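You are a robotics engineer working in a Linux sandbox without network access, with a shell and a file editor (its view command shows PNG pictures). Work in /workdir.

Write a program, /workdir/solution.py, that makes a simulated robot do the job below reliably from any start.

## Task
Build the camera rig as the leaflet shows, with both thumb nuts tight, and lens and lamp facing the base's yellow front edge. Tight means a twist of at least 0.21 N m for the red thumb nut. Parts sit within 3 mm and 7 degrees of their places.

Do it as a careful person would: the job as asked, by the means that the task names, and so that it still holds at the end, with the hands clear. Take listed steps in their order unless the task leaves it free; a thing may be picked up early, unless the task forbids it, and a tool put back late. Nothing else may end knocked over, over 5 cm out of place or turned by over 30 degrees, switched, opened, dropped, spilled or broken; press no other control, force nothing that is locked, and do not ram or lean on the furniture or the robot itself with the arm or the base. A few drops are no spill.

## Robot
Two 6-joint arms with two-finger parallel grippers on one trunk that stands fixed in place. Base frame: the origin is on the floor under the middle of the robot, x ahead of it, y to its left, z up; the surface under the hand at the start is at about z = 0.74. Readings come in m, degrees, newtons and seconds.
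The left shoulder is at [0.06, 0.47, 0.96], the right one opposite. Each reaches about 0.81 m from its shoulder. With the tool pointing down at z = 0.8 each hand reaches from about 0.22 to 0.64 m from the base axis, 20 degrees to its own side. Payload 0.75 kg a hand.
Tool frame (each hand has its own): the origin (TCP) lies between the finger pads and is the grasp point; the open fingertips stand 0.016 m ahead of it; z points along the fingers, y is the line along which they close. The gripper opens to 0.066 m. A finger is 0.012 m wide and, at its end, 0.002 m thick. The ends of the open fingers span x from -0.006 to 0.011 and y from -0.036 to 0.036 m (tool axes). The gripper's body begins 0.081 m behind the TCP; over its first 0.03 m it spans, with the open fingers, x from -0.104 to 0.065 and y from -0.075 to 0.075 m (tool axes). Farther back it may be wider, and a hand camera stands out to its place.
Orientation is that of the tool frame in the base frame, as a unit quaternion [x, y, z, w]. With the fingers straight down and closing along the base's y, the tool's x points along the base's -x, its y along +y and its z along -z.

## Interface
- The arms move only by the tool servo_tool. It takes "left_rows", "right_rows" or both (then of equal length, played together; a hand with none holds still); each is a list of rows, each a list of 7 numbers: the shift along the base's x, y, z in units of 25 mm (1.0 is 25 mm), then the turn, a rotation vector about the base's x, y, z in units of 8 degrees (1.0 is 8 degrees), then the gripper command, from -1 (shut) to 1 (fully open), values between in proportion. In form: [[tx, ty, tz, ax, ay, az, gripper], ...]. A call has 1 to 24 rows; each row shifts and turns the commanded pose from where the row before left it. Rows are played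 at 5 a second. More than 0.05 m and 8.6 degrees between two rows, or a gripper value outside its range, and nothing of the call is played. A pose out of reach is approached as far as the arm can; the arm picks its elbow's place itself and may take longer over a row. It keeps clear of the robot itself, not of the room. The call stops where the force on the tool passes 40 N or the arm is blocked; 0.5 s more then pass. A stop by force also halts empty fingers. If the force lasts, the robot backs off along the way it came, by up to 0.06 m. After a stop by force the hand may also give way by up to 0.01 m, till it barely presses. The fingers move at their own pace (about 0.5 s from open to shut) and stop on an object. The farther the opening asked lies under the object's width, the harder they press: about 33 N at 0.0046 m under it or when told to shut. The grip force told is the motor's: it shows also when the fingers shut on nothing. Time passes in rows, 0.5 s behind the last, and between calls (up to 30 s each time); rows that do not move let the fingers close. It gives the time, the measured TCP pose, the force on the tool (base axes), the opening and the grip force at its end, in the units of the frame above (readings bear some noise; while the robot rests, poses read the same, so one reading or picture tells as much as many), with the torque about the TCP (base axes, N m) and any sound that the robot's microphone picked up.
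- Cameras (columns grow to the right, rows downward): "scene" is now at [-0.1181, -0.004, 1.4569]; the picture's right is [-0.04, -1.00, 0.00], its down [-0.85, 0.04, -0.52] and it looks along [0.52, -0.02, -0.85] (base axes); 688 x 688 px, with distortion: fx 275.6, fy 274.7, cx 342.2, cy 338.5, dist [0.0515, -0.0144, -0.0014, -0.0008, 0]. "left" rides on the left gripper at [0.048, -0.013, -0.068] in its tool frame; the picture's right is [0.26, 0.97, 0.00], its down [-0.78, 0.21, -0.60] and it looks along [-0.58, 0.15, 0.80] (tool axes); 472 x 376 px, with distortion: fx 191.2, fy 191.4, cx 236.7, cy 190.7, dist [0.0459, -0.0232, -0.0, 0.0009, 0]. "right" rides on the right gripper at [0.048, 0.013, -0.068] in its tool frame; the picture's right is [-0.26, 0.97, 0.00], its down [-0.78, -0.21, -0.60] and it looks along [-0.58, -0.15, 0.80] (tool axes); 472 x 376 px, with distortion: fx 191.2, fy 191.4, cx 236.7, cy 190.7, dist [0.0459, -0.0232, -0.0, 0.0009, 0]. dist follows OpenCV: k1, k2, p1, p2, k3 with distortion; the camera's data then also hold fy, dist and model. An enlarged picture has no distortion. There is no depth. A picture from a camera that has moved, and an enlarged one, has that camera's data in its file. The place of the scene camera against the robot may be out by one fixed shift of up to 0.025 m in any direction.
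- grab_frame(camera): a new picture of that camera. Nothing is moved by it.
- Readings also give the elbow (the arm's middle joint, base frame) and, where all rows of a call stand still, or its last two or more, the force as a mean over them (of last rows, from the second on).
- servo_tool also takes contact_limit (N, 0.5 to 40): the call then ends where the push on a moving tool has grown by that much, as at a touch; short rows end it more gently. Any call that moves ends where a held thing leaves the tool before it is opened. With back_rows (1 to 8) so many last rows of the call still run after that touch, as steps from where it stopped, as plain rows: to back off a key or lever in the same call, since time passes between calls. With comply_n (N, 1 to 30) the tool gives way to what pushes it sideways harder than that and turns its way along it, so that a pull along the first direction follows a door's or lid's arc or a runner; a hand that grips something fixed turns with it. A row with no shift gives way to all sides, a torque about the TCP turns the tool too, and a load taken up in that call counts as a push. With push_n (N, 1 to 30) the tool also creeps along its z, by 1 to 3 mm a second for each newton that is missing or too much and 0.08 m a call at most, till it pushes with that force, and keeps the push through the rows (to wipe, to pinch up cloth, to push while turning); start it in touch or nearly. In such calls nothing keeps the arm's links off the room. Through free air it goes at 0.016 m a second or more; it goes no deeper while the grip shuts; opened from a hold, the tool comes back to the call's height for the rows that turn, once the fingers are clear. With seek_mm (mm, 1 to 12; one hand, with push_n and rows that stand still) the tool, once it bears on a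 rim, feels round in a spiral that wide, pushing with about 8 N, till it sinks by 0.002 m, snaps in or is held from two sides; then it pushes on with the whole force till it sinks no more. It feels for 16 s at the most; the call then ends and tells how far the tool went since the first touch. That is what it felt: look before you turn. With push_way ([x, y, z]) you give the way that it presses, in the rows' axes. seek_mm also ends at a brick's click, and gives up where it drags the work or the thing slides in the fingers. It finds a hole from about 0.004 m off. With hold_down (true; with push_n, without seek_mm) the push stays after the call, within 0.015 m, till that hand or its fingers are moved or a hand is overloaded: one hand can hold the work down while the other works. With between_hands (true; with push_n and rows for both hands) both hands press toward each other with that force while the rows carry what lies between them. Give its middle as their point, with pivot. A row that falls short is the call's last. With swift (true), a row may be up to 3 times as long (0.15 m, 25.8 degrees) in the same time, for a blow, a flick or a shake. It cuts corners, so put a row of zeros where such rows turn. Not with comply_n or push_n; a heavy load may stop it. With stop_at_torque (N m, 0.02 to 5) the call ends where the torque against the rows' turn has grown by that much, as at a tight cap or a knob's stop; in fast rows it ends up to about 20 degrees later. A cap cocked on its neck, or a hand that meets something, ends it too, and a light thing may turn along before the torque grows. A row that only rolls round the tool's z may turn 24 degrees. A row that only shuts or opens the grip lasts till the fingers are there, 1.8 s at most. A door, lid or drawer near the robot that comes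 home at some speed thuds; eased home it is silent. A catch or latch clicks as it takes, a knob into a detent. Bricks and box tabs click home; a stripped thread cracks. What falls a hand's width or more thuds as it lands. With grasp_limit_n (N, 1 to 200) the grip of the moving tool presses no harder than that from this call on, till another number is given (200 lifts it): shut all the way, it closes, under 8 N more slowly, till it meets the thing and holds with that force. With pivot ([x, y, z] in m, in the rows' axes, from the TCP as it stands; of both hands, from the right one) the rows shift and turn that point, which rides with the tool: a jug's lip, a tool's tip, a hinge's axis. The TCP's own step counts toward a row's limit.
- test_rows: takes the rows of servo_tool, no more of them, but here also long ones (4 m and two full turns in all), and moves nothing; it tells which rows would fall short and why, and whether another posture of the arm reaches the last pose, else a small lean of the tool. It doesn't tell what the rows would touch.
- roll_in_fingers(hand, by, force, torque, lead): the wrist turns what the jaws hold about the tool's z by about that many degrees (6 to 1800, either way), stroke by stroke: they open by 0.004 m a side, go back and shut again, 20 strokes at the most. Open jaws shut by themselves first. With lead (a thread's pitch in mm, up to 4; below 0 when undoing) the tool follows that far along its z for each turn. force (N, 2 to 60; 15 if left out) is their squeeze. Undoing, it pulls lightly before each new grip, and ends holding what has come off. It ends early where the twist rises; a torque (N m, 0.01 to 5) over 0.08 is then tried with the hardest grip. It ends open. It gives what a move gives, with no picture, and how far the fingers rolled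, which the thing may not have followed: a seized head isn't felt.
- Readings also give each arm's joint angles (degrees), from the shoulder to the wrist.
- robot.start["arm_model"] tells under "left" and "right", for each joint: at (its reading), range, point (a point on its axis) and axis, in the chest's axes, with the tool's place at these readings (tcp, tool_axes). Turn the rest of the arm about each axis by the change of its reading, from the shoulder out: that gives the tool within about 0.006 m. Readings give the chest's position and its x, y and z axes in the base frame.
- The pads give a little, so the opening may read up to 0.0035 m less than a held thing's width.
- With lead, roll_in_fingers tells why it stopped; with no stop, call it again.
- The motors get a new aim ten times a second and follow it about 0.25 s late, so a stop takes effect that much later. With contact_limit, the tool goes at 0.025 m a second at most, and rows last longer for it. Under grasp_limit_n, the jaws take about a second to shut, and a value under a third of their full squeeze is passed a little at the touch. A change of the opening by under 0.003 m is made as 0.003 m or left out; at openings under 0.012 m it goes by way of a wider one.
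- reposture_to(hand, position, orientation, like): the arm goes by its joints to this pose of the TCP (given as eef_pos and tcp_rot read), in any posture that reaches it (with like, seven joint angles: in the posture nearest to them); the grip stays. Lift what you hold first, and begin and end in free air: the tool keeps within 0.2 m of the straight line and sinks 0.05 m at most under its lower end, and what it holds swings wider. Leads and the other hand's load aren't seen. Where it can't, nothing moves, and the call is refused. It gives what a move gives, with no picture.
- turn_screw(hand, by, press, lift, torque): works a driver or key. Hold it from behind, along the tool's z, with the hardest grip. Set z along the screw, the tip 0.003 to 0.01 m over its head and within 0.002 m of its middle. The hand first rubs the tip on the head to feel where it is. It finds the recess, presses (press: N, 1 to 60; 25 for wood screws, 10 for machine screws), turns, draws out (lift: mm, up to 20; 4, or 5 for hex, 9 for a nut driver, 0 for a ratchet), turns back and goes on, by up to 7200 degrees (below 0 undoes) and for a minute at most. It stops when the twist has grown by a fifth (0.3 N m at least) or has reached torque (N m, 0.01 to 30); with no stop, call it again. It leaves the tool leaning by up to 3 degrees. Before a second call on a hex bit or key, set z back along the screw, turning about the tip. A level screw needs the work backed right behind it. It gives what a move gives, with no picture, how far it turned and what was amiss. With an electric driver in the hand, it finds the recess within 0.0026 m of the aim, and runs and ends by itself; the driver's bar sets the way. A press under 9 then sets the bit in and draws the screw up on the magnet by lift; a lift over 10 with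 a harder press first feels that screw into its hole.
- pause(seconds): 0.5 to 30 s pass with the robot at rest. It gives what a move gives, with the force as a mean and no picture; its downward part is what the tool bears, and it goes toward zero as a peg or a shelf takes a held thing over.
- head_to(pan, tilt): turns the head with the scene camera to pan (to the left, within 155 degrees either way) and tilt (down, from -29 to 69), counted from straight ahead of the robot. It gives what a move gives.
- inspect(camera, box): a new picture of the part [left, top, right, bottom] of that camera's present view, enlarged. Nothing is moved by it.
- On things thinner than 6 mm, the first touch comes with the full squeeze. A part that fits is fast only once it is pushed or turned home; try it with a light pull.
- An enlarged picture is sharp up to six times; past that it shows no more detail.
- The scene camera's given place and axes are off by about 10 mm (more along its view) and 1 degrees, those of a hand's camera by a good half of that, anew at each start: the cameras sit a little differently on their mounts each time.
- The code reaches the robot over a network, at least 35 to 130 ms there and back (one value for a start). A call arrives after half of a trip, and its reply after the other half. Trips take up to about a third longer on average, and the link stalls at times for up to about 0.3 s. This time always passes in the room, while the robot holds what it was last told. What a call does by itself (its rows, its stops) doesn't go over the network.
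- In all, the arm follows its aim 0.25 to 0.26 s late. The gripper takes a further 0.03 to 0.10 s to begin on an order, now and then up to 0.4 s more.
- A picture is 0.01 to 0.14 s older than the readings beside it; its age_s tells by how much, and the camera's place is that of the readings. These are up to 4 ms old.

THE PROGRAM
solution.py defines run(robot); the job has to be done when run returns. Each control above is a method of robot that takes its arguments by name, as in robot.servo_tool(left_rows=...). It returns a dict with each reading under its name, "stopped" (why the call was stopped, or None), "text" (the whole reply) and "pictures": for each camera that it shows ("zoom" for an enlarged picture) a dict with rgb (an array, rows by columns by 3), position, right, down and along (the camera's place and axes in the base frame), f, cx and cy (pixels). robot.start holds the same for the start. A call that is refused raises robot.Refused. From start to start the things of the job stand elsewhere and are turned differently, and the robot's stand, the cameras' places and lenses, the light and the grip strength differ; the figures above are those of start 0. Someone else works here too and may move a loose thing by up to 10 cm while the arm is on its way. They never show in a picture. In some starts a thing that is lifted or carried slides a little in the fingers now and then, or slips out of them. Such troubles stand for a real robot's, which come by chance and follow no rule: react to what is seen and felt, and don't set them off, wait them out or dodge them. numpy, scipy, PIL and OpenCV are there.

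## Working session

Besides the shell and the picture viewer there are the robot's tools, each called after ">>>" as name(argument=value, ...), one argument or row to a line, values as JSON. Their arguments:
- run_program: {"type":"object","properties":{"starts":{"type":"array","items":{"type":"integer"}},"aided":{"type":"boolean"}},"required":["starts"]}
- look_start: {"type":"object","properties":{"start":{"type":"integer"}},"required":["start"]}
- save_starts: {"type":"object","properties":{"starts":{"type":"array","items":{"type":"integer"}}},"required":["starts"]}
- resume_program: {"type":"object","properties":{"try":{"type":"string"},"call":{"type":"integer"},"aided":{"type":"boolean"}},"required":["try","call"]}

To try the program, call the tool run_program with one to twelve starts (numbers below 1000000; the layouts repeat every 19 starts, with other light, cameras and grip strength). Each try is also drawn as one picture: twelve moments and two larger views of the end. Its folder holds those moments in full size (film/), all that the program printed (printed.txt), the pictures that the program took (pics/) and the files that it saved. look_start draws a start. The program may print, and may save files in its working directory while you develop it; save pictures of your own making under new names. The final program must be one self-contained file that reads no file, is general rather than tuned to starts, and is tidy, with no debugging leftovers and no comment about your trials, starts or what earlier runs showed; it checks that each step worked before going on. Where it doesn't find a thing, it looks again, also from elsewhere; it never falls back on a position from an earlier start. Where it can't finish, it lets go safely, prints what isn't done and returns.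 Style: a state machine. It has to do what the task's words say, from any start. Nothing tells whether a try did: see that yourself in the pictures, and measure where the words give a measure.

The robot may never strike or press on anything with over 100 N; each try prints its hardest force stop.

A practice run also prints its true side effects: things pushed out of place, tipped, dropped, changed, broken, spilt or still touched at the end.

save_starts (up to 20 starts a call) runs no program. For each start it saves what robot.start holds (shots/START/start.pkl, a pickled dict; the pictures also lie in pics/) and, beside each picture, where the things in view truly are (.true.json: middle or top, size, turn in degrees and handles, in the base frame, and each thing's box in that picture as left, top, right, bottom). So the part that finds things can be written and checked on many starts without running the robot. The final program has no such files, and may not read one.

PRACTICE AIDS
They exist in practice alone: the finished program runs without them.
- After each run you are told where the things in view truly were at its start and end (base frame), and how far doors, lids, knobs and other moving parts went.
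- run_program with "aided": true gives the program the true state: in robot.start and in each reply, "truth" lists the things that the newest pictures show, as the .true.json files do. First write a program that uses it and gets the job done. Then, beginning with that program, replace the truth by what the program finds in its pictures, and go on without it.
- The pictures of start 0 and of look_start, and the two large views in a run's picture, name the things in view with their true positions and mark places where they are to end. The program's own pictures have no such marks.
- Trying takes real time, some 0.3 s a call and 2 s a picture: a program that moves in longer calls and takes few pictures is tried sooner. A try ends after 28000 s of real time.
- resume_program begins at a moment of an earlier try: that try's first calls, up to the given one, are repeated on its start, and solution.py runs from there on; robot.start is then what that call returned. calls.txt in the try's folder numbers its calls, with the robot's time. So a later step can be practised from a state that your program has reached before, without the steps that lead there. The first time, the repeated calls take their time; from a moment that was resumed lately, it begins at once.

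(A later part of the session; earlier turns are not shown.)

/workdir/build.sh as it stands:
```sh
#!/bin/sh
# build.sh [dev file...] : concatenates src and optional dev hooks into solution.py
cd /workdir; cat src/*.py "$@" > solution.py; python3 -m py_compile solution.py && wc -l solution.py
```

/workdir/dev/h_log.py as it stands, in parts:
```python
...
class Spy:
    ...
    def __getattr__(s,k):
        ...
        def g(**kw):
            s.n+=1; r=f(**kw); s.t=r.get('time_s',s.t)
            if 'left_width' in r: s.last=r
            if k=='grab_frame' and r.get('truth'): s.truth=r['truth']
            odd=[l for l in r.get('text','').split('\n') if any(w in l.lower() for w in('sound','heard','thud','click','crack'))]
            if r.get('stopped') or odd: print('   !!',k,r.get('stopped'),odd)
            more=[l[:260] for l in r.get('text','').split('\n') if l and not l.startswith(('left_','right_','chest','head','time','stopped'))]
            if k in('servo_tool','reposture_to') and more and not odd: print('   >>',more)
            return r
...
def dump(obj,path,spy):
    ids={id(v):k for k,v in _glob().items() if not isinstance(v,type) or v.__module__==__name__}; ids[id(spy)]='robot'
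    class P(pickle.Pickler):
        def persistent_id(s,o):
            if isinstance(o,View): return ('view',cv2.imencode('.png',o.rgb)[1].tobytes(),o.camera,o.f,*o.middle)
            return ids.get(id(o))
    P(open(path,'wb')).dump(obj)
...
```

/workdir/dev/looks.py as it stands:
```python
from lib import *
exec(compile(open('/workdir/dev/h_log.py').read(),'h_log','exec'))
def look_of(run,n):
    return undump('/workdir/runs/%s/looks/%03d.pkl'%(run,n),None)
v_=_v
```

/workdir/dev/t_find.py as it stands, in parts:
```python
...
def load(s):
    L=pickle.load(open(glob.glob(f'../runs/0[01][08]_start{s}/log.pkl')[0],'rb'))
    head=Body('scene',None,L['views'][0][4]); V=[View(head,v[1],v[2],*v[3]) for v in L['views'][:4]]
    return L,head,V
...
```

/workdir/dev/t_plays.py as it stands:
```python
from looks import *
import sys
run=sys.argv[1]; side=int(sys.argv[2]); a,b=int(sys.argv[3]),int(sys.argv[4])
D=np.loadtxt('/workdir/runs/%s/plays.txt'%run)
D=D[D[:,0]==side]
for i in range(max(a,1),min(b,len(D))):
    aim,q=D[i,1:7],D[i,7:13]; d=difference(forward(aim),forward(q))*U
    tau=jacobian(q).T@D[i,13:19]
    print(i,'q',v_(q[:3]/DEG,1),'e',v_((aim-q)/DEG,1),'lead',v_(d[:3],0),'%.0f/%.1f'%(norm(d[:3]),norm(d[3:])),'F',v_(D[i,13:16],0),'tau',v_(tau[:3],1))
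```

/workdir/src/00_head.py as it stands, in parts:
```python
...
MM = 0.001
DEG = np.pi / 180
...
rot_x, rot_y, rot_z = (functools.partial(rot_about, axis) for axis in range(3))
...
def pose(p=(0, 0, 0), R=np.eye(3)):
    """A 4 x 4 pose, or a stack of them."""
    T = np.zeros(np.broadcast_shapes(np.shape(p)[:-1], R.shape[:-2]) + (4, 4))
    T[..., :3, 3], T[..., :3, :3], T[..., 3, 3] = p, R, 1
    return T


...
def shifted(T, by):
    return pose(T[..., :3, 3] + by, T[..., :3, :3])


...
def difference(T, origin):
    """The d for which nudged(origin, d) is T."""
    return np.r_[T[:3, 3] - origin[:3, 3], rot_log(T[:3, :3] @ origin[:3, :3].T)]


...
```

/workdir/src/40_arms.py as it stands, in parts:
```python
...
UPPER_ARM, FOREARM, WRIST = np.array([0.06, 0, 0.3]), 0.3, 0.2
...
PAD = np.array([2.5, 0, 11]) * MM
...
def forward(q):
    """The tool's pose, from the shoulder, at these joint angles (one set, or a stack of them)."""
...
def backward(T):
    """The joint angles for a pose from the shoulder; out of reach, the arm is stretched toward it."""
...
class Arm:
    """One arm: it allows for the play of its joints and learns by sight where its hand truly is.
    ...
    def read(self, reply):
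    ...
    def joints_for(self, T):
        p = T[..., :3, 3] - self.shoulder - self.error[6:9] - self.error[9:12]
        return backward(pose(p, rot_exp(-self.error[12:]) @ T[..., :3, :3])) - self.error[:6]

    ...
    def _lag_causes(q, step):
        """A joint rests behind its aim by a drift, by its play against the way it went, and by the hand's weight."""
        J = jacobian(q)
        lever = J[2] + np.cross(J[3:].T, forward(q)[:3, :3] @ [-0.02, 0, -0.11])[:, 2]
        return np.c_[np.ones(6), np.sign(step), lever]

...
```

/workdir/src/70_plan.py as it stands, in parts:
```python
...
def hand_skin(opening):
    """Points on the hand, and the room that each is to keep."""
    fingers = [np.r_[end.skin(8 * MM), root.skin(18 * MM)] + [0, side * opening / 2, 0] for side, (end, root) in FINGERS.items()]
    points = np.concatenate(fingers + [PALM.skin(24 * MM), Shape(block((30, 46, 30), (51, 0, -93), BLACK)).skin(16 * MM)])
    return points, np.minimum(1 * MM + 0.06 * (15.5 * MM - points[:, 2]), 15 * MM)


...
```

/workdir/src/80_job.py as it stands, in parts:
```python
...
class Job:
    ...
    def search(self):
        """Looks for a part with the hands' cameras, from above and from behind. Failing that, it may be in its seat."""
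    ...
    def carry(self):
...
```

```bash
cd /workdir && python3 - <<'EOF'
p='/workdir/dev/h_log.py'; s=open(p).read()
s=s.replace("l.startswith(('left_','right_','chest','head','time','stopped'))]","l.startswith(('left_','right_','chest','head','time','stopped')) and 'joints allow' not in l]")
open(p,'w').write(s)
EOF
cat > dev/h_x.py <<'EOF'


def main(spy,job,state):
    import re
    arm=job.arms['right']; T0=shifted(forward(arm.aim),arm.shoulder); out=[]
    for z in (0.765,0.86):
      for lean in (0,30,60):
        for y in (-0.3,-0.15,-0.05,0.05):
            line=''
            for roll in (0,90,180,-90):
                az=np.arctan2(y+0.47,0.25)
                R=rot_z(az)@rot_y(np.pi-lean*DEG)@rot_z(roll*DEG)
                T=pose((0.36,y,z+0.0),R); q=arm.joints_for(T)
                way=np.linspace(arm.aim,q,7); P=[shifted(forward(w),arm.shoulder) for w in way]
                P+=[shifted(P[-1],(-0.012*k,0,0)) for k in range(1,19)]
                rows=[np.r_[difference(b,a)[:3]/0.025,difference(b,a)[3:]/(8*DEG),1].tolist() for a,b in zip(P,P[1:])]
                r=spy.test_rows(right_rows=rows); t=r['text']
                if not out: print(t[:900])
                m=re.search(r'row (\d+): ([^;]*); short by ([\d.]+)',t)
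                out.append((z,lean,y,roll,P,t))
                line+=' | %s'%('-' if not m else '%.3f %s'%(P[int(m.group(1))][0,3]+float(m.group(3)),m.group(2)[-12:]))
            print(z,lean,y,line)
    pickle.dump(out,open('body.pkl','wb'))
EOF
./build.sh dev/h_log.py dev/h_x.py; echo "020_start57 63" > dev/resume.txt; ls runs/020_start57/ck/37.pkl; echo "020_start57 37" > dev/resume.txt
```

```text
2450 solution.py
runs/020_start57/ck/37.pkl
```

>>> resume_program(
  try="020_start57",
  call=37,
)

```text
start 57: the program ran to its end; ended at 77 s after 97 calls; force stops 0; side effects: none; picture: runs/022_start57/film.png
truly, at the start (base frame, m): camera rig base middle [0.438, -0.029, 0.755], turned 161.0 degrees; square post middle [0.507, 0.21, 0.798], turned -101.0 degrees; square post middle [0.494, 0.142, 0.798], turned -101.0 degrees; blue cross bar middle [0.433, 0.301, 0.767], turned -11.0 degrees; camera cradle middle [0.548, -0.478, 0.759], turned -178.0 degrees; small camera middle [0.44, -0.29, 0.783], turned -70.0 degrees; small video lamp middle [0.429, 0.226, 0.783], turned -101.0 degrees; amber lamp filter middle [0.416, 0.162, 0.775], turned -101.0 degrees; stick microphone middle [0.624, -0.346, 0.751], turned 91.0 degrees; yellow windscreen middle [0.444, -0.408, 0.78], turned -90.0 degrees; green battery pack middle [0.359, -0.348, 0.772], turned -102.0 degrees; red thumb nut middle [0.345, 0.242, 0.767], turned -101.0 degrees; red thumb nut middle [0.332, 0.175, 0.767], turned -101.0 degrees; first gear tray middle [0.419, 0.227, 0.75], turned -101.0 degrees; second gear tray middle [0.439, -0.348, 0.75], turned -90.0 degrees; camera rig leaflet middle [0.72, -0.012, 0.873], turned -87.0 degrees
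truly, at the end (base frame, m): camera rig base middle [0.438, -0.029, 0.755], turned 161.0 degrees; square post middle [0.507, 0.21, 0.798], turned -101.0 degrees; square post middle [0.494, 0.142, 0.798], turned -101.0 degrees; blue cross bar middle [0.433, 0.301, 0.767], turned -11.0 degrees; camera cradle middle [0.548, -0.478, 0.759], turned -178.0 degrees; small camera middle [0.44, -0.29, 0.783], turned -70.0 degrees; small video lamp middle [0.429, 0.226, 0.783], turned -101.0 degrees; amber lamp filter middle [0.416, 0.162, 0.775], turned -101.0 degrees; stick microphone middle [0.624, -0.346, 0.751], turned 91.0 degrees; yellow windscreen middle [0.444, -0.408, 0.78], turned -90.0 degrees; green battery pack middle [0.359, -0.348, 0.772], turned -102.0 degrees; red thumb nut middle [0.345, 0.242, 0.767], turned -101.0 degrees; red thumb nut middle [0.332, 0.175, 0.767], turned -101.0 degrees; second gear tray middle [0.439, -0.348, 0.75], turned -90.0 degrees; camera rig leaflet middle [0.72, -0.012, 0.873], turned -87.0 degrees; first gear tray middle [0.419, 0.227, 0.75], turned -101.0 degrees
```

```bash
cd /workdir && cat runs/022_start57/out.txt | cut -c1-300
```

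```text
right hand would fall short: row 18, 19, 20, 21, 22, 23, 24 (row 18: the arm would meet the robot's body; short by 0.013 m and 0.0 degrees; no clear posture reaches the last pose from here)
0.765 0 -0.3  | 0.237 robot's body | 0.246 robot's body | 0.321 he shoulder) | 0.248 robot's body
0.765 0 -0.15  | 0.245 robot's body | 0.235 robot's body | 0.319 he shoulder) | 0.234 robot's body
0.765 0 -0.05  | 0.248 robot's body | 0.231 robot's body | 0.319 he shoulder) | 0.231 robot's body
0.765 0 0.05  | 0.383 he shoulder) | 0.387 he shoulder) | 0.382 he shoulder) | 0.383 he shoulder)
0.765 30 -0.3  | 0.338 he shoulder) | 0.317 he shoulder) | 0.317 he shoulder) | 0.317 he shoulder)
0.765 30 -0.15  | 0.349 this posture | 0.351 this posture | 0.351 this posture | 0.344 he shoulder)
0.765 30 -0.05  | 0.273 robot's body | 0.248 robot's body | 0.295 he shoulder) | 0.301 robot's body
0.765 30 0.05  | 0.272 robot's body | 0.248 robot's body | 0.305 he shoulder) | 0.299 robot's body
0.765 60 -0.3  | 0.341 he shoulder) | 0.329 he shoulder) | 0.329 he shoulder) | 0.336 robot's body
0.765 60 -0.15  | 0.392 he shoulder) | 0.328 he shoulder) | 0.328 he shoulder) | 0.336 robot's body
0.765 60 -0.05  | 0.365 he shoulder) | 0.326 he shoulder) | 0.327 he shoulder) | 0.332 robot's body
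0.765 60 0.05  | 0.340 he shoulder) | 0.316 he shoulder) | 0.316 he shoulder) | 0.328 robot's body
0.86 0 -0.3  | - | - | 0.332 he shoulder) | -
0.86 0 -0.15  | - | - | 0.320 he shoulder) | -
0.86 0 -0.05  | - | - | 0.327 he shoulder) | -
0.86 0 0.05  | - | - | 0.324 he shoulder) | -
0.86 30 -0.3  | - | 0.209 robot's body | 0.310 he shoulder) | 0.206 robot's body
0.86 30 -0.15  | - | 0.204 robot's body | 0.308 he shoulder) | 0.198 robot's body
0.86 30 -0.05  | - | 0.202 robot's body | 0.307 he shoulder) | 0.197 robot's body
0.86 30 0.05  | - | 0.201 robot's body | 0.306 he shoulder) | 0.196 robot's body
0.86 60 -0.3  | 0.375 he shoulder) | 0.328 he shoulder) | 0.328 he shoulder) | 0.329 he shoulder)
0.86 60 -0.15  | 0.353 he shoulder) | 0.323 he shoulder) | 0.325 he shoulder) | 0.324 he shoulder)
0.86 60 -0.05  | 0.329 he shoulder) | 0.317 he shoulder) | 0.317 he shoulder) | 0.317 he shoulder)
0.86 60 0.05  | 0.324 he shoulder) | 0.313 he shoulder) | 0.315 he shoulder) | 0.315 he shoulder)
END t=0 calls=134 cpu=1
```

View /workdir/runs/020_start57/film.png

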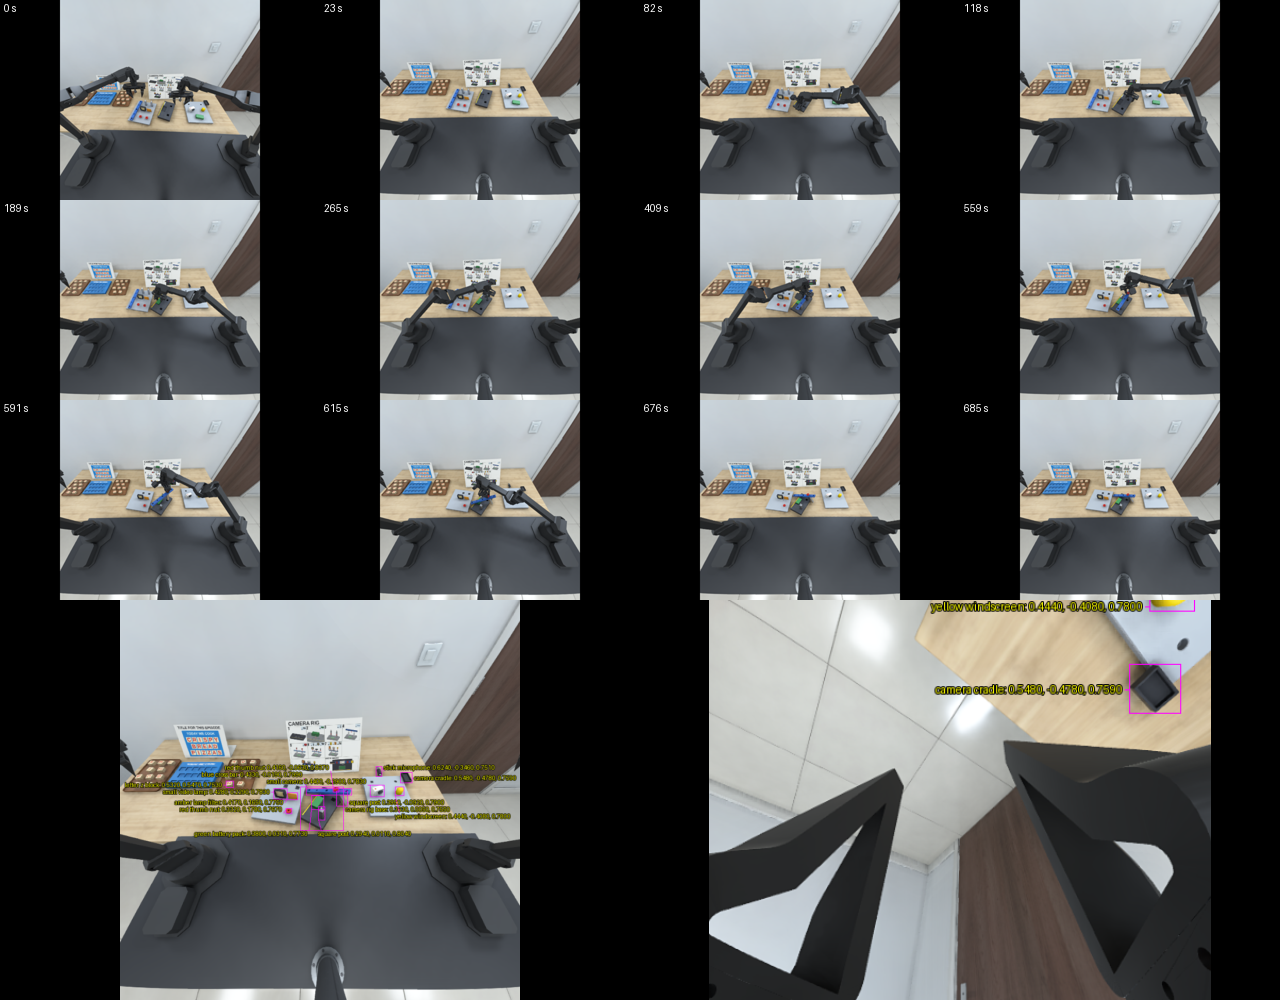

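```bash
cd /workdir/dev && cat > t1.py <<'EOF'
from looks import *
import re
out=pickle.load(open('/workdir/runs/022_start57/body.pkl','rb'))
pts,room=hand_skin(0.066)
for z,lean,y,roll,P,t in out:
    m=re.search(r'row (\d+): ([^;]*); short by ([\d.]+) m and ([\d.]+)',t)
    if m and 'body' in m.group(2) and int(m.group(1))>7:
        T=shifted(P[int(m.group(1))],(float(m.group(3)),0,0)); s=''
        for front,top in ((0.165,0.85),(0.19,0.85),(0.2,0.85),(0.2,0.86)):
            p=carry(T,pts); d=np.maximum(p[:,0]-front,p[:,2]-top)
            s+=' %.0f'%((d-room).min()/MM)
        q=backward(shifted(T,-np.array([0.06,-0.47,0.96]))); fore=(rot_z(q[0])@rot_y(q[1]+q[2]))[:,2]; w=T[:3,3]-WRIST*T[:3,2]
        print(z,lean,y,roll,'row',m.group(1),'x %.3f'%T[0,3],m.group(3),m.group(4),s,'wrist',v_(w,3))
print([t for z,lean,y,roll,P,t in out if (z,lean,y,roll)==(0.86,60,-0.15,90)])
EOF
python3 t1.py
```

```text
0.765 0 -0.3 0 row 18 x 0.237 0.013 0.0  -2 -26 -30 -36 wrist [0.235 -0.292 0.963]
0.765 0 -0.3 90 row 17 x 0.246 0.01 0.0  -2 -14 -24 -24 wrist [0.244 -0.292 0.963]
0.765 0 -0.3 -90 row 17 x 0.248 0.012 0.0  -4 -14 -18 -24 wrist [0.246 -0.292 0.963]
0.765 0 -0.15 0 row 17 x 0.245 0.011 0.0  -4 -15 -25 -25 wrist [0.244 -0.142 0.963]
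0.765 0 -0.15 90 row 18 x 0.235 0.013 0.0  -4 -28 -30 -38 wrist [0.234 -0.142 0.963]
0.765 0 -0.15 -90 row 18 x 0.234 0.012 0.0  -4 -14 -23 -24 wrist [0.233 -0.142 0.963]
0.765 0 -0.05 0 row 16 x 0.248 0.003 0.0  -3 -14 -23 -24 wrist [0.247 0.042 0.963]
0.765 0 -0.05 90 row 18 x 0.231 0.01 0.0  -10 -30 -30 -40 wrist [0.230 0.042 0.963]
0.765 0 -0.05 -90 row 18 x 0.231 0.01 0.0  -4 -14 -21 -24 wrist [0.230 0.042 0.963]
0.765 30 -0.05 0 row 14 x 0.273 0.004 0.0  -6 -26 -31 -36 wrist [0.221 -0.129 0.936]
0.765 30 -0.05 90 row 16 x 0.248 0.003 0.0  -16 -36 -41 -46 wrist [0.196 -0.129 0.936]
0.765 30 -0.05 -90 row 12 x 0.301 0.008 0.0  -2 -22 -30 -32 wrist [0.249 -0.129 0.936]
0.765 30 0.05 0 row 14 x 0.272 0.004 0.0  -3 -24 -30 -34 wrist [0.228 0.033 0.936]
0.765 30 0.05 90 row 16 x 0.248 0.004 0.0  -13 -34 -40 -44 wrist [0.204 0.033 0.936]
0.765 30 0.05 -90 row 12 x 0.299 0.007 0.0  -3 -23 -30 -33 wrist [0.255 0.033 0.936]
0.765 60 -0.3 -90 row 9 x 0.336 0.008 0.0  -16 -36 -46 -46 wrist [0.196 -0.391 0.864]
0.765 60 -0.15 -90 row 9 x 0.336 0.009 0.0  -5 -30 -40 -40 wrist [0.232 -0.280 0.864]
0.765 60 -0.05 -90 row 9 x 0.332 0.005 0.0  -3 -28 -38 -38 wrist [0.245 -0.192 0.864]
0.765 60 0.05 -90 row 10 x 0.328 0.014 0.0  0 -25 -35 -35 wrist [0.255 0.099 0.863]
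0.86 30 -0.3 90 row 20 x 0.209 0.009 0.0  -5 -15 -19 -25 wrist [0.125 -0.349 1.032]
0.86 30 -0.3 -90 row 20 x 0.206 0.006 0.0  -5 -14 -18 -24 wrist [0.122 -0.349 1.032]
0.86 30 -0.15 90 row 20 x 0.204 0.006 0.0  -3 -15 -19 -25 wrist [0.142 -0.221 1.031]
0.86 30 -0.15 -90 row 21 x 0.198 0.012 0.0  -5 -16 -18 -26 wrist [0.136 -0.221 1.031]
0.86 30 -0.05 90 row 20 x 0.202 0.005 0.0  -3 -15 -19 -25 wrist [0.150 -0.128 1.031]
0.86 30 -0.05 -90 row 21 x 0.197 0.012 0.0  -3 -14 -19 -24 wrist [0.145 -0.128 1.031]
0.86 30 0.05 90 row 20 x 0.201 0.005 0.0  -2 -14 -19 -24 wrist [0.157 0.032 1.031]
0.86 30 0.05 -90 row 21 x 0.196 0.012 0.0  -3 -13 -19 -23 wrist [0.152 0.032 1.031]
['right hand would fall short: row 10, 11, 12, 13, 14, 15, 16, 17, 18, 19, 20, 21, 22, 23, 24 (row 10: joint 4 at its end (1 is at the shoulder); short by 0.007 m and 0.0 degrees; no clear posture reaches the last pose from here)']
```

```bash
cd /workdir/dev && cat > t1.py <<'EOF'
from looks import *
for run,side in (('020_start59',1),('020_start58',0),('020_start58',1),('020_start59',0),('017_start26',0),('017_start26',1)):
    D=np.loadtxt('/workdir/runs/%s/plays.txt'%run); D=D[D[:,0]==side]
    aim,q=D[:,1:7],D[:,7:13]; e=(aim-q)/DEG
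    lev=np.array([Arm._lag_causes(x,np.ones(6))[:,2] for x in q]); r=e-lev*[0,2.6,1.8,0,1.8,0]
    bad=(np.abs(r)>[1.0,1.8,1.5,1.2,1.3,1.3]).any(axis=1)
    print(run,side,''.join('X' if b else '.' for b in bad))
EOF
python3 t1.py; python3 t_plays.py 020_start59 1 26 40
```

```text
020_start59 1 ..............XXXXXXXXXXXXXXXXXXXXXXXXXXXXXXXXXXXXXXXXXXXXXXXXXXXXXXXXXXXXXXXXXXXXXXXXXXXXXXXXXXXXXXXXXXXXXXXXXXXXXXXXXXXXXXXXXXXXXXXXXXXXXXXXXXXXXXXXXXXXXXXXXXXXXXXXXXXXXXXXXXXXXXXXXXXXXXXXXXXXXXXXXX............................................
020_start58 0 .................................XXXXXXXXXX.XXXXXXXXXXXXXXXXXXXXXXXXXXXXXXXXXXXXXXXXXXXXXXXXXXXXXXXXXXXXXXXXXXXXXXXXXXXXXXXXXXXXXXXXXXXXXXXXXXXXXXXXXXXXXXXXXXXXXXXXXXXXXXXXXXXXXXXXX.....................................................................
020_start58 1 ...........................................................................................................................X................X...........................................
020_start59 0 .......................................................X............X............XXXXXXXXXXXXX.XXX.........................................................................................................
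017_start26 0 ...............XXXXXXXXXXX............................................................................................X...........................................................................................X........................................XXXX...............................
017_start26 1 ................X.................................................................................................................X....................X.................................................
26 q [-64.1 34.6 97.2] e [-7.0 -2.9 5.2 0.0 -1.6 -4.9] lead [-63 1 1] 63/2.7 F [16 -7 2] tau [5.8 -2.9 -5.4]
27 q [-64.5 34.3 98.0] e [-6.6 -2.8 5.2 0.2 -1.3 -5.3] lead [-61 4 -0] 61/2.7 F [15 -6 2] tau [5.5 -3.2 -5.2]
28 q [-63.8 36.1 94.1] e [-0.5 -2.9 4.0 0.7 -4.9 -2.7] lead [-1 3 9] 10/4.2 F [-14 20 13] tau [-2.0 -2.4 5.6]
29 q [-63.5 36.5 93.4] e [-0.9 -3.4 4.7 1.0 -3.6 -3.6] lead [-7 8 9] 14/3.1 F [-5 5 2] tau [-1.1 0.1 2.0]
30 q [-60.3 33.3 90.4] e [-1.8 -4.9 5.4 0.5 -3.0 -3.4] lead [-17 6 17] 25/2.6 F [1 -3 -4] tau [0.1 1.4 -0.1]
31 q [34.2 -14.9 101.4] e [4.9 -3.4 2.5 -0.4 -0.7 3.5] lead [-24 11 3] 26/2.2 F [4 2 2] tau [-0.1 -0.2 -1.5]
32 q [-16.1 53.0 42.8] e [0.1 -7.3 11.9 0.7 -6.2 -1.5] lead [-15 8 10] 20/2.5 F [-9 3 -0] tau [0.2 1.1 2.3]
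33 q [-20.0 45.5 60.0] e [-0.1 -7.2 9.6 0.7 -4.7 -1.8] lead [-17 8 20] 27/2.9 F [10 -3 -1] tau [0.4 -0.4 -2.4]
34 q [-20.0 47.5 57.2] e [-0.3 -5.8 9.2 0.5 -4.9 -1.9] lead [-17 5 9] 19/2.2 F [-7 4 1] tau [0.4 0.4 2.0]
35 q [-20.2 47.9 56.5] e [-0.3 -6.0 9.6 0.5 -5.3 -1.7] lead [-16 6 9] 19/2.3 F [-8 4 0] tau [0.3 0.8 2.2]
36 q [-20.2 48.2 56.1] e [-0.2 -6.3 10.0 0.5 -5.5 -1.0] lead [-17 6 9] 20/2.0 F [-8 2 1] tau [-0.4 0.3 1.9]
37 q [-20.3 49.3 57.6] e [-0.3 -6.0 10.6 0.6 -5.4 -2.1] lead [-21 7 5] 23/2.1 F [1 -1 2] tau [-0.1 -1.4 -1.0]
38 q [-20.4 49.4 58.0] e [-0.1 -6.1 10.2 0.4 -5.1 -1.8] lead [-20 8 7] 22/2.0 F [1 0 1] tau [0.2 -0.5 -0.4]
39 q [-20.5 48.9 58.5] e [-0.1 -7.6 10.4 0.6 -5.3 -1.1] lead [-17 8 21] 28/2.7 F [8 -3 -2] tau [0.2 -0.1 -1.9]
```

```bash
cd /workdir/dev && cat > t1.py <<'EOF'
from looks import *
for run in ('017_start26','020_start57','020_start58','020_start59'):
  for side in (0,1):
    D=np.loadtxt('/workdir/runs/%s/plays.txt'%run); D=D[D[:,0]==side]
    aim,q=D[:,1:7],D[:,7:13]
    for i in range(1,len(D)):
        if aim[i,5]-aim[i-1,5]>250*DEG and np.abs(aim[i,:5]-aim[i-1,:5]).max()<1e-4:
            d=(carry(forward(q[i]),PAD*[0,0,1])-carry(forward(q[i-1]),PAD*[0,0,1]))/MM
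            print(run,side,i,'d',v_(d),'Fz %.0f>%.0f'%(D[i-1,15],D[i,15]),'T %.2f'%D[i,18],'FIRST' if D[i-1,15]>5 else '')
EOF
python3 t1.py | awk '/FIRST/{print; getline; print; getline; print}'; for r in 017_start26 020_start58 020_start59; do grep -B3 -A3 "start_thread" ../runs/$r/out.txt | grep -v "^--" | cut -c1-120; done
```

```text
017_start26 0 71 d [-0.9 -0.9 -2.8] Fz 12>8 T 0.12 FIRST
017_start26 0 80 d [-0.9 0.5 -0.7] Fz 0>-0 T 0.06 
017_start26 0 89 d [-0.6 0.7 -1.0] Fz 1>-0 T 0.09 
017_start26 1 77 d [-0.4 0.4 -2.1] Fz 10>6 T 0.07 FIRST
017_start26 1 84 d [-1.1 -1.3 -0.7] Fz -1>-0 T 0.08 
017_start26 1 93 d [-0.6 1.1 -0.8] Fz -1>-0 T 0.11 
020_start57 0 85 d [-0.4 1.0 -1.0] Fz 8>10 T 0.06 FIRST
020_start58 0 79 d [-1.5 -2.1 -1.4] Fz 8>4 T 0.10 FIRST
020_start58 0 92 d [0.9 -2.3 -4.5] Fz 12>4 T 0.06 FIRST
020_start58 1 81 d [-0.8 0.7 -1.4] Fz 9>6 T 0.08 FIRST
020_start58 1 86 d [-0.5 1.6 0.2] Fz -1>-0 T 0.09 
020_start58 1 93 d [-2.3 -1.1 -1.0] Fz 0>-1 T 0.11 
020_start59 0 41 d [1.7 -0.8 -1.1] Fz 10>9 T 0.10 FIRST
020_start59 0 46 d [-1.0 -0.8 -0.9] Fz 2>-0 T 0.03 
020_start59 0 55 d [2.1 -1.4 2.4] Fz -1>-4 T 0.06 
020_start59 0 62 d [0.8 -0.2 -1.1] Fz 6>5 T 0.08 FIRST
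020_start59 0 68 d [0.5 -0.7 -1.1] Fz 3>4 T 0.06 
020_start59 0 76 d [0.7 -0.5 -1.0] Fz 0>-0 T 0.13 
020_start59 1 122 d [-0.3 -0.8 -1.3] Fz 8>8 T 0.09 FIRST
020_start59 1 129 d [-0.7 -2.6 -1.0] Fz 2>2 T 0.05 
020_start59 1 138 d [-0.4 -0.8 0.5] Fz 0>-3 T 0.08 
   settle [0.0 0.2 -0.5]/0.3
  L54 ag0.71 h0.3/0.2 s0.64 d0.1/0.2 off[-0.3 -0.2 14.1]/0.3 E[0 -0 0] t1
   slide [-0.9 3.0 -5.4]/0.6 F[2 -4 10]
[295 #281] start_thread 
  L55 ag0.70 h0.5/0.5 s0.58 d1.2/1.5 off[-1.6 -1.0 6.8]/0.1 E[-0 1 0] t2
[304 #286] screw 
   grip 40.7 0N
   slide [0.4 0.1 -1.2]/0.1
  L78 ag0.72 h0.2/0.0 s0.61 d0.1/0.2 off[0.6 0.0 15.3]/0.4 E[-0 -1 1] t0
   slide [-1.4 -1.3 -6.1]/0.5 F[1 -1 12]
[561 #446] start_thread 
  L79 ag0.72 h0.3/0.1 s0.60 d2.6/0.5 off[0.3 -0.5 8.5]/0.8 E[0 -0 2] t1
[571 #451] screw 
   grip 40.5 0N
  L56 ag0.74 h0.1/0.1 s0.75 f0.65 d0.0/0.1 off[1.1 1.2 15.2]/0.1 E[0 -1 2] t0
   settle [1.4 0.1 -0.3]/0.3
   slide [-1.3 1.6 -5.9]/0.8 F[0 -1 9]
[332 #289] start_thread 
  L57 ag0.75 h0.6/0.6 s0.71 f0.64 d0.3/0.6 off[0.7 0.1 7.5]/0.6 E[0 -0 1] t0
[341 #294] screw 
   grip 40.5 0N
  L78 ag0.73 h0.3/0.1 s0.69 f0.64 d0.2/0.1 off[0.6 -0.5 11.1]/0.8 E[0 -0 2] t1
   settle [0.1 -0.2 0.9]/0.9
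   slide [-0.3 -0.4 -5.5]/0.4 F[3 3 8]
[574 #430] start_thread 
  L79 ag0.71 h1.4/0.3 s0.67 f0.59 d0.3/0.8 off[-2.1 0.3 7.2]/0.8 E[1 0 1] t2
   slide [0.2 0.9 1.9]/0.6
[594 #438] insert 
  L81 ag0.72 h0.3/0.1 s0.70 f0.65 d0.1/0.4 off[-1.0 0.4 15.3]/0.8 E[1 0 1] t0
   settle [0.7 0.1 -0.9]/0.9
   slide [-3.2 -3.9 -8.0]/1.3 F[3 4 12]
[606 #454] start_thread 
  L82 ag0.70 h1.4/0.3 s0.67 f0.58 d1.9/2.1 off[0.6 1.1 7.3]/2.0 E[0 -0 1] t1
[615 #459] screw 
   grip 40.5 0N
  L53 ag0.75 h0.3/0.1 s0.69 f0.46 d0.1/0.1 off[-0.1 1.4 12.9]/0.3 E[-0 -0 1] t1
   settle [-0.6 -0.4 0.2]/0.4
   slide [0.1 1.4 -5.2]/0.4 F[0 -1 8]
[340 #286] start_thread 
  L54 ag0.73 h0.6/0.2 s0.70 f0.61 d0.7/2.0 off[0.3 0.4 6.9]/1.1 E[-1 -0 0] t0
[349 #291] screw 
  L55 ag0.77 h0.8/0.2 s0.79 f0.70 d1.3/1.3 off[0.0 -0.7 7.5]/0.5 E[-0 -1 1] t0
  L76 ag0.73 h0.1/0.1 s0.67 f0.62 d0.1/0.1 off[-0.6 -0.8 15.7]/0.4 E[0 1 0] t0
   settle [-0.2 -0.6 1.3]/0.6
   slide [-0.5 -0.8 -4.9]/0.2 F[1 -1 10]
[617 #447] start_thread 
  L77 ag0.72 h1.1/0.4 s0.71 f0.37 d1.0/1.0 off[0.5 0.1 7.4]/0.5 E[1 1 1] t0
  recapture nut rivals 0+24 moved 1.0 (0.4s)
  L78 ag0.73 h0.2/0.0 s0.72 f0.37 d0.3/0.6 off[0.8 0.1 7.7]/0.3 E[1 1 1] t0
```

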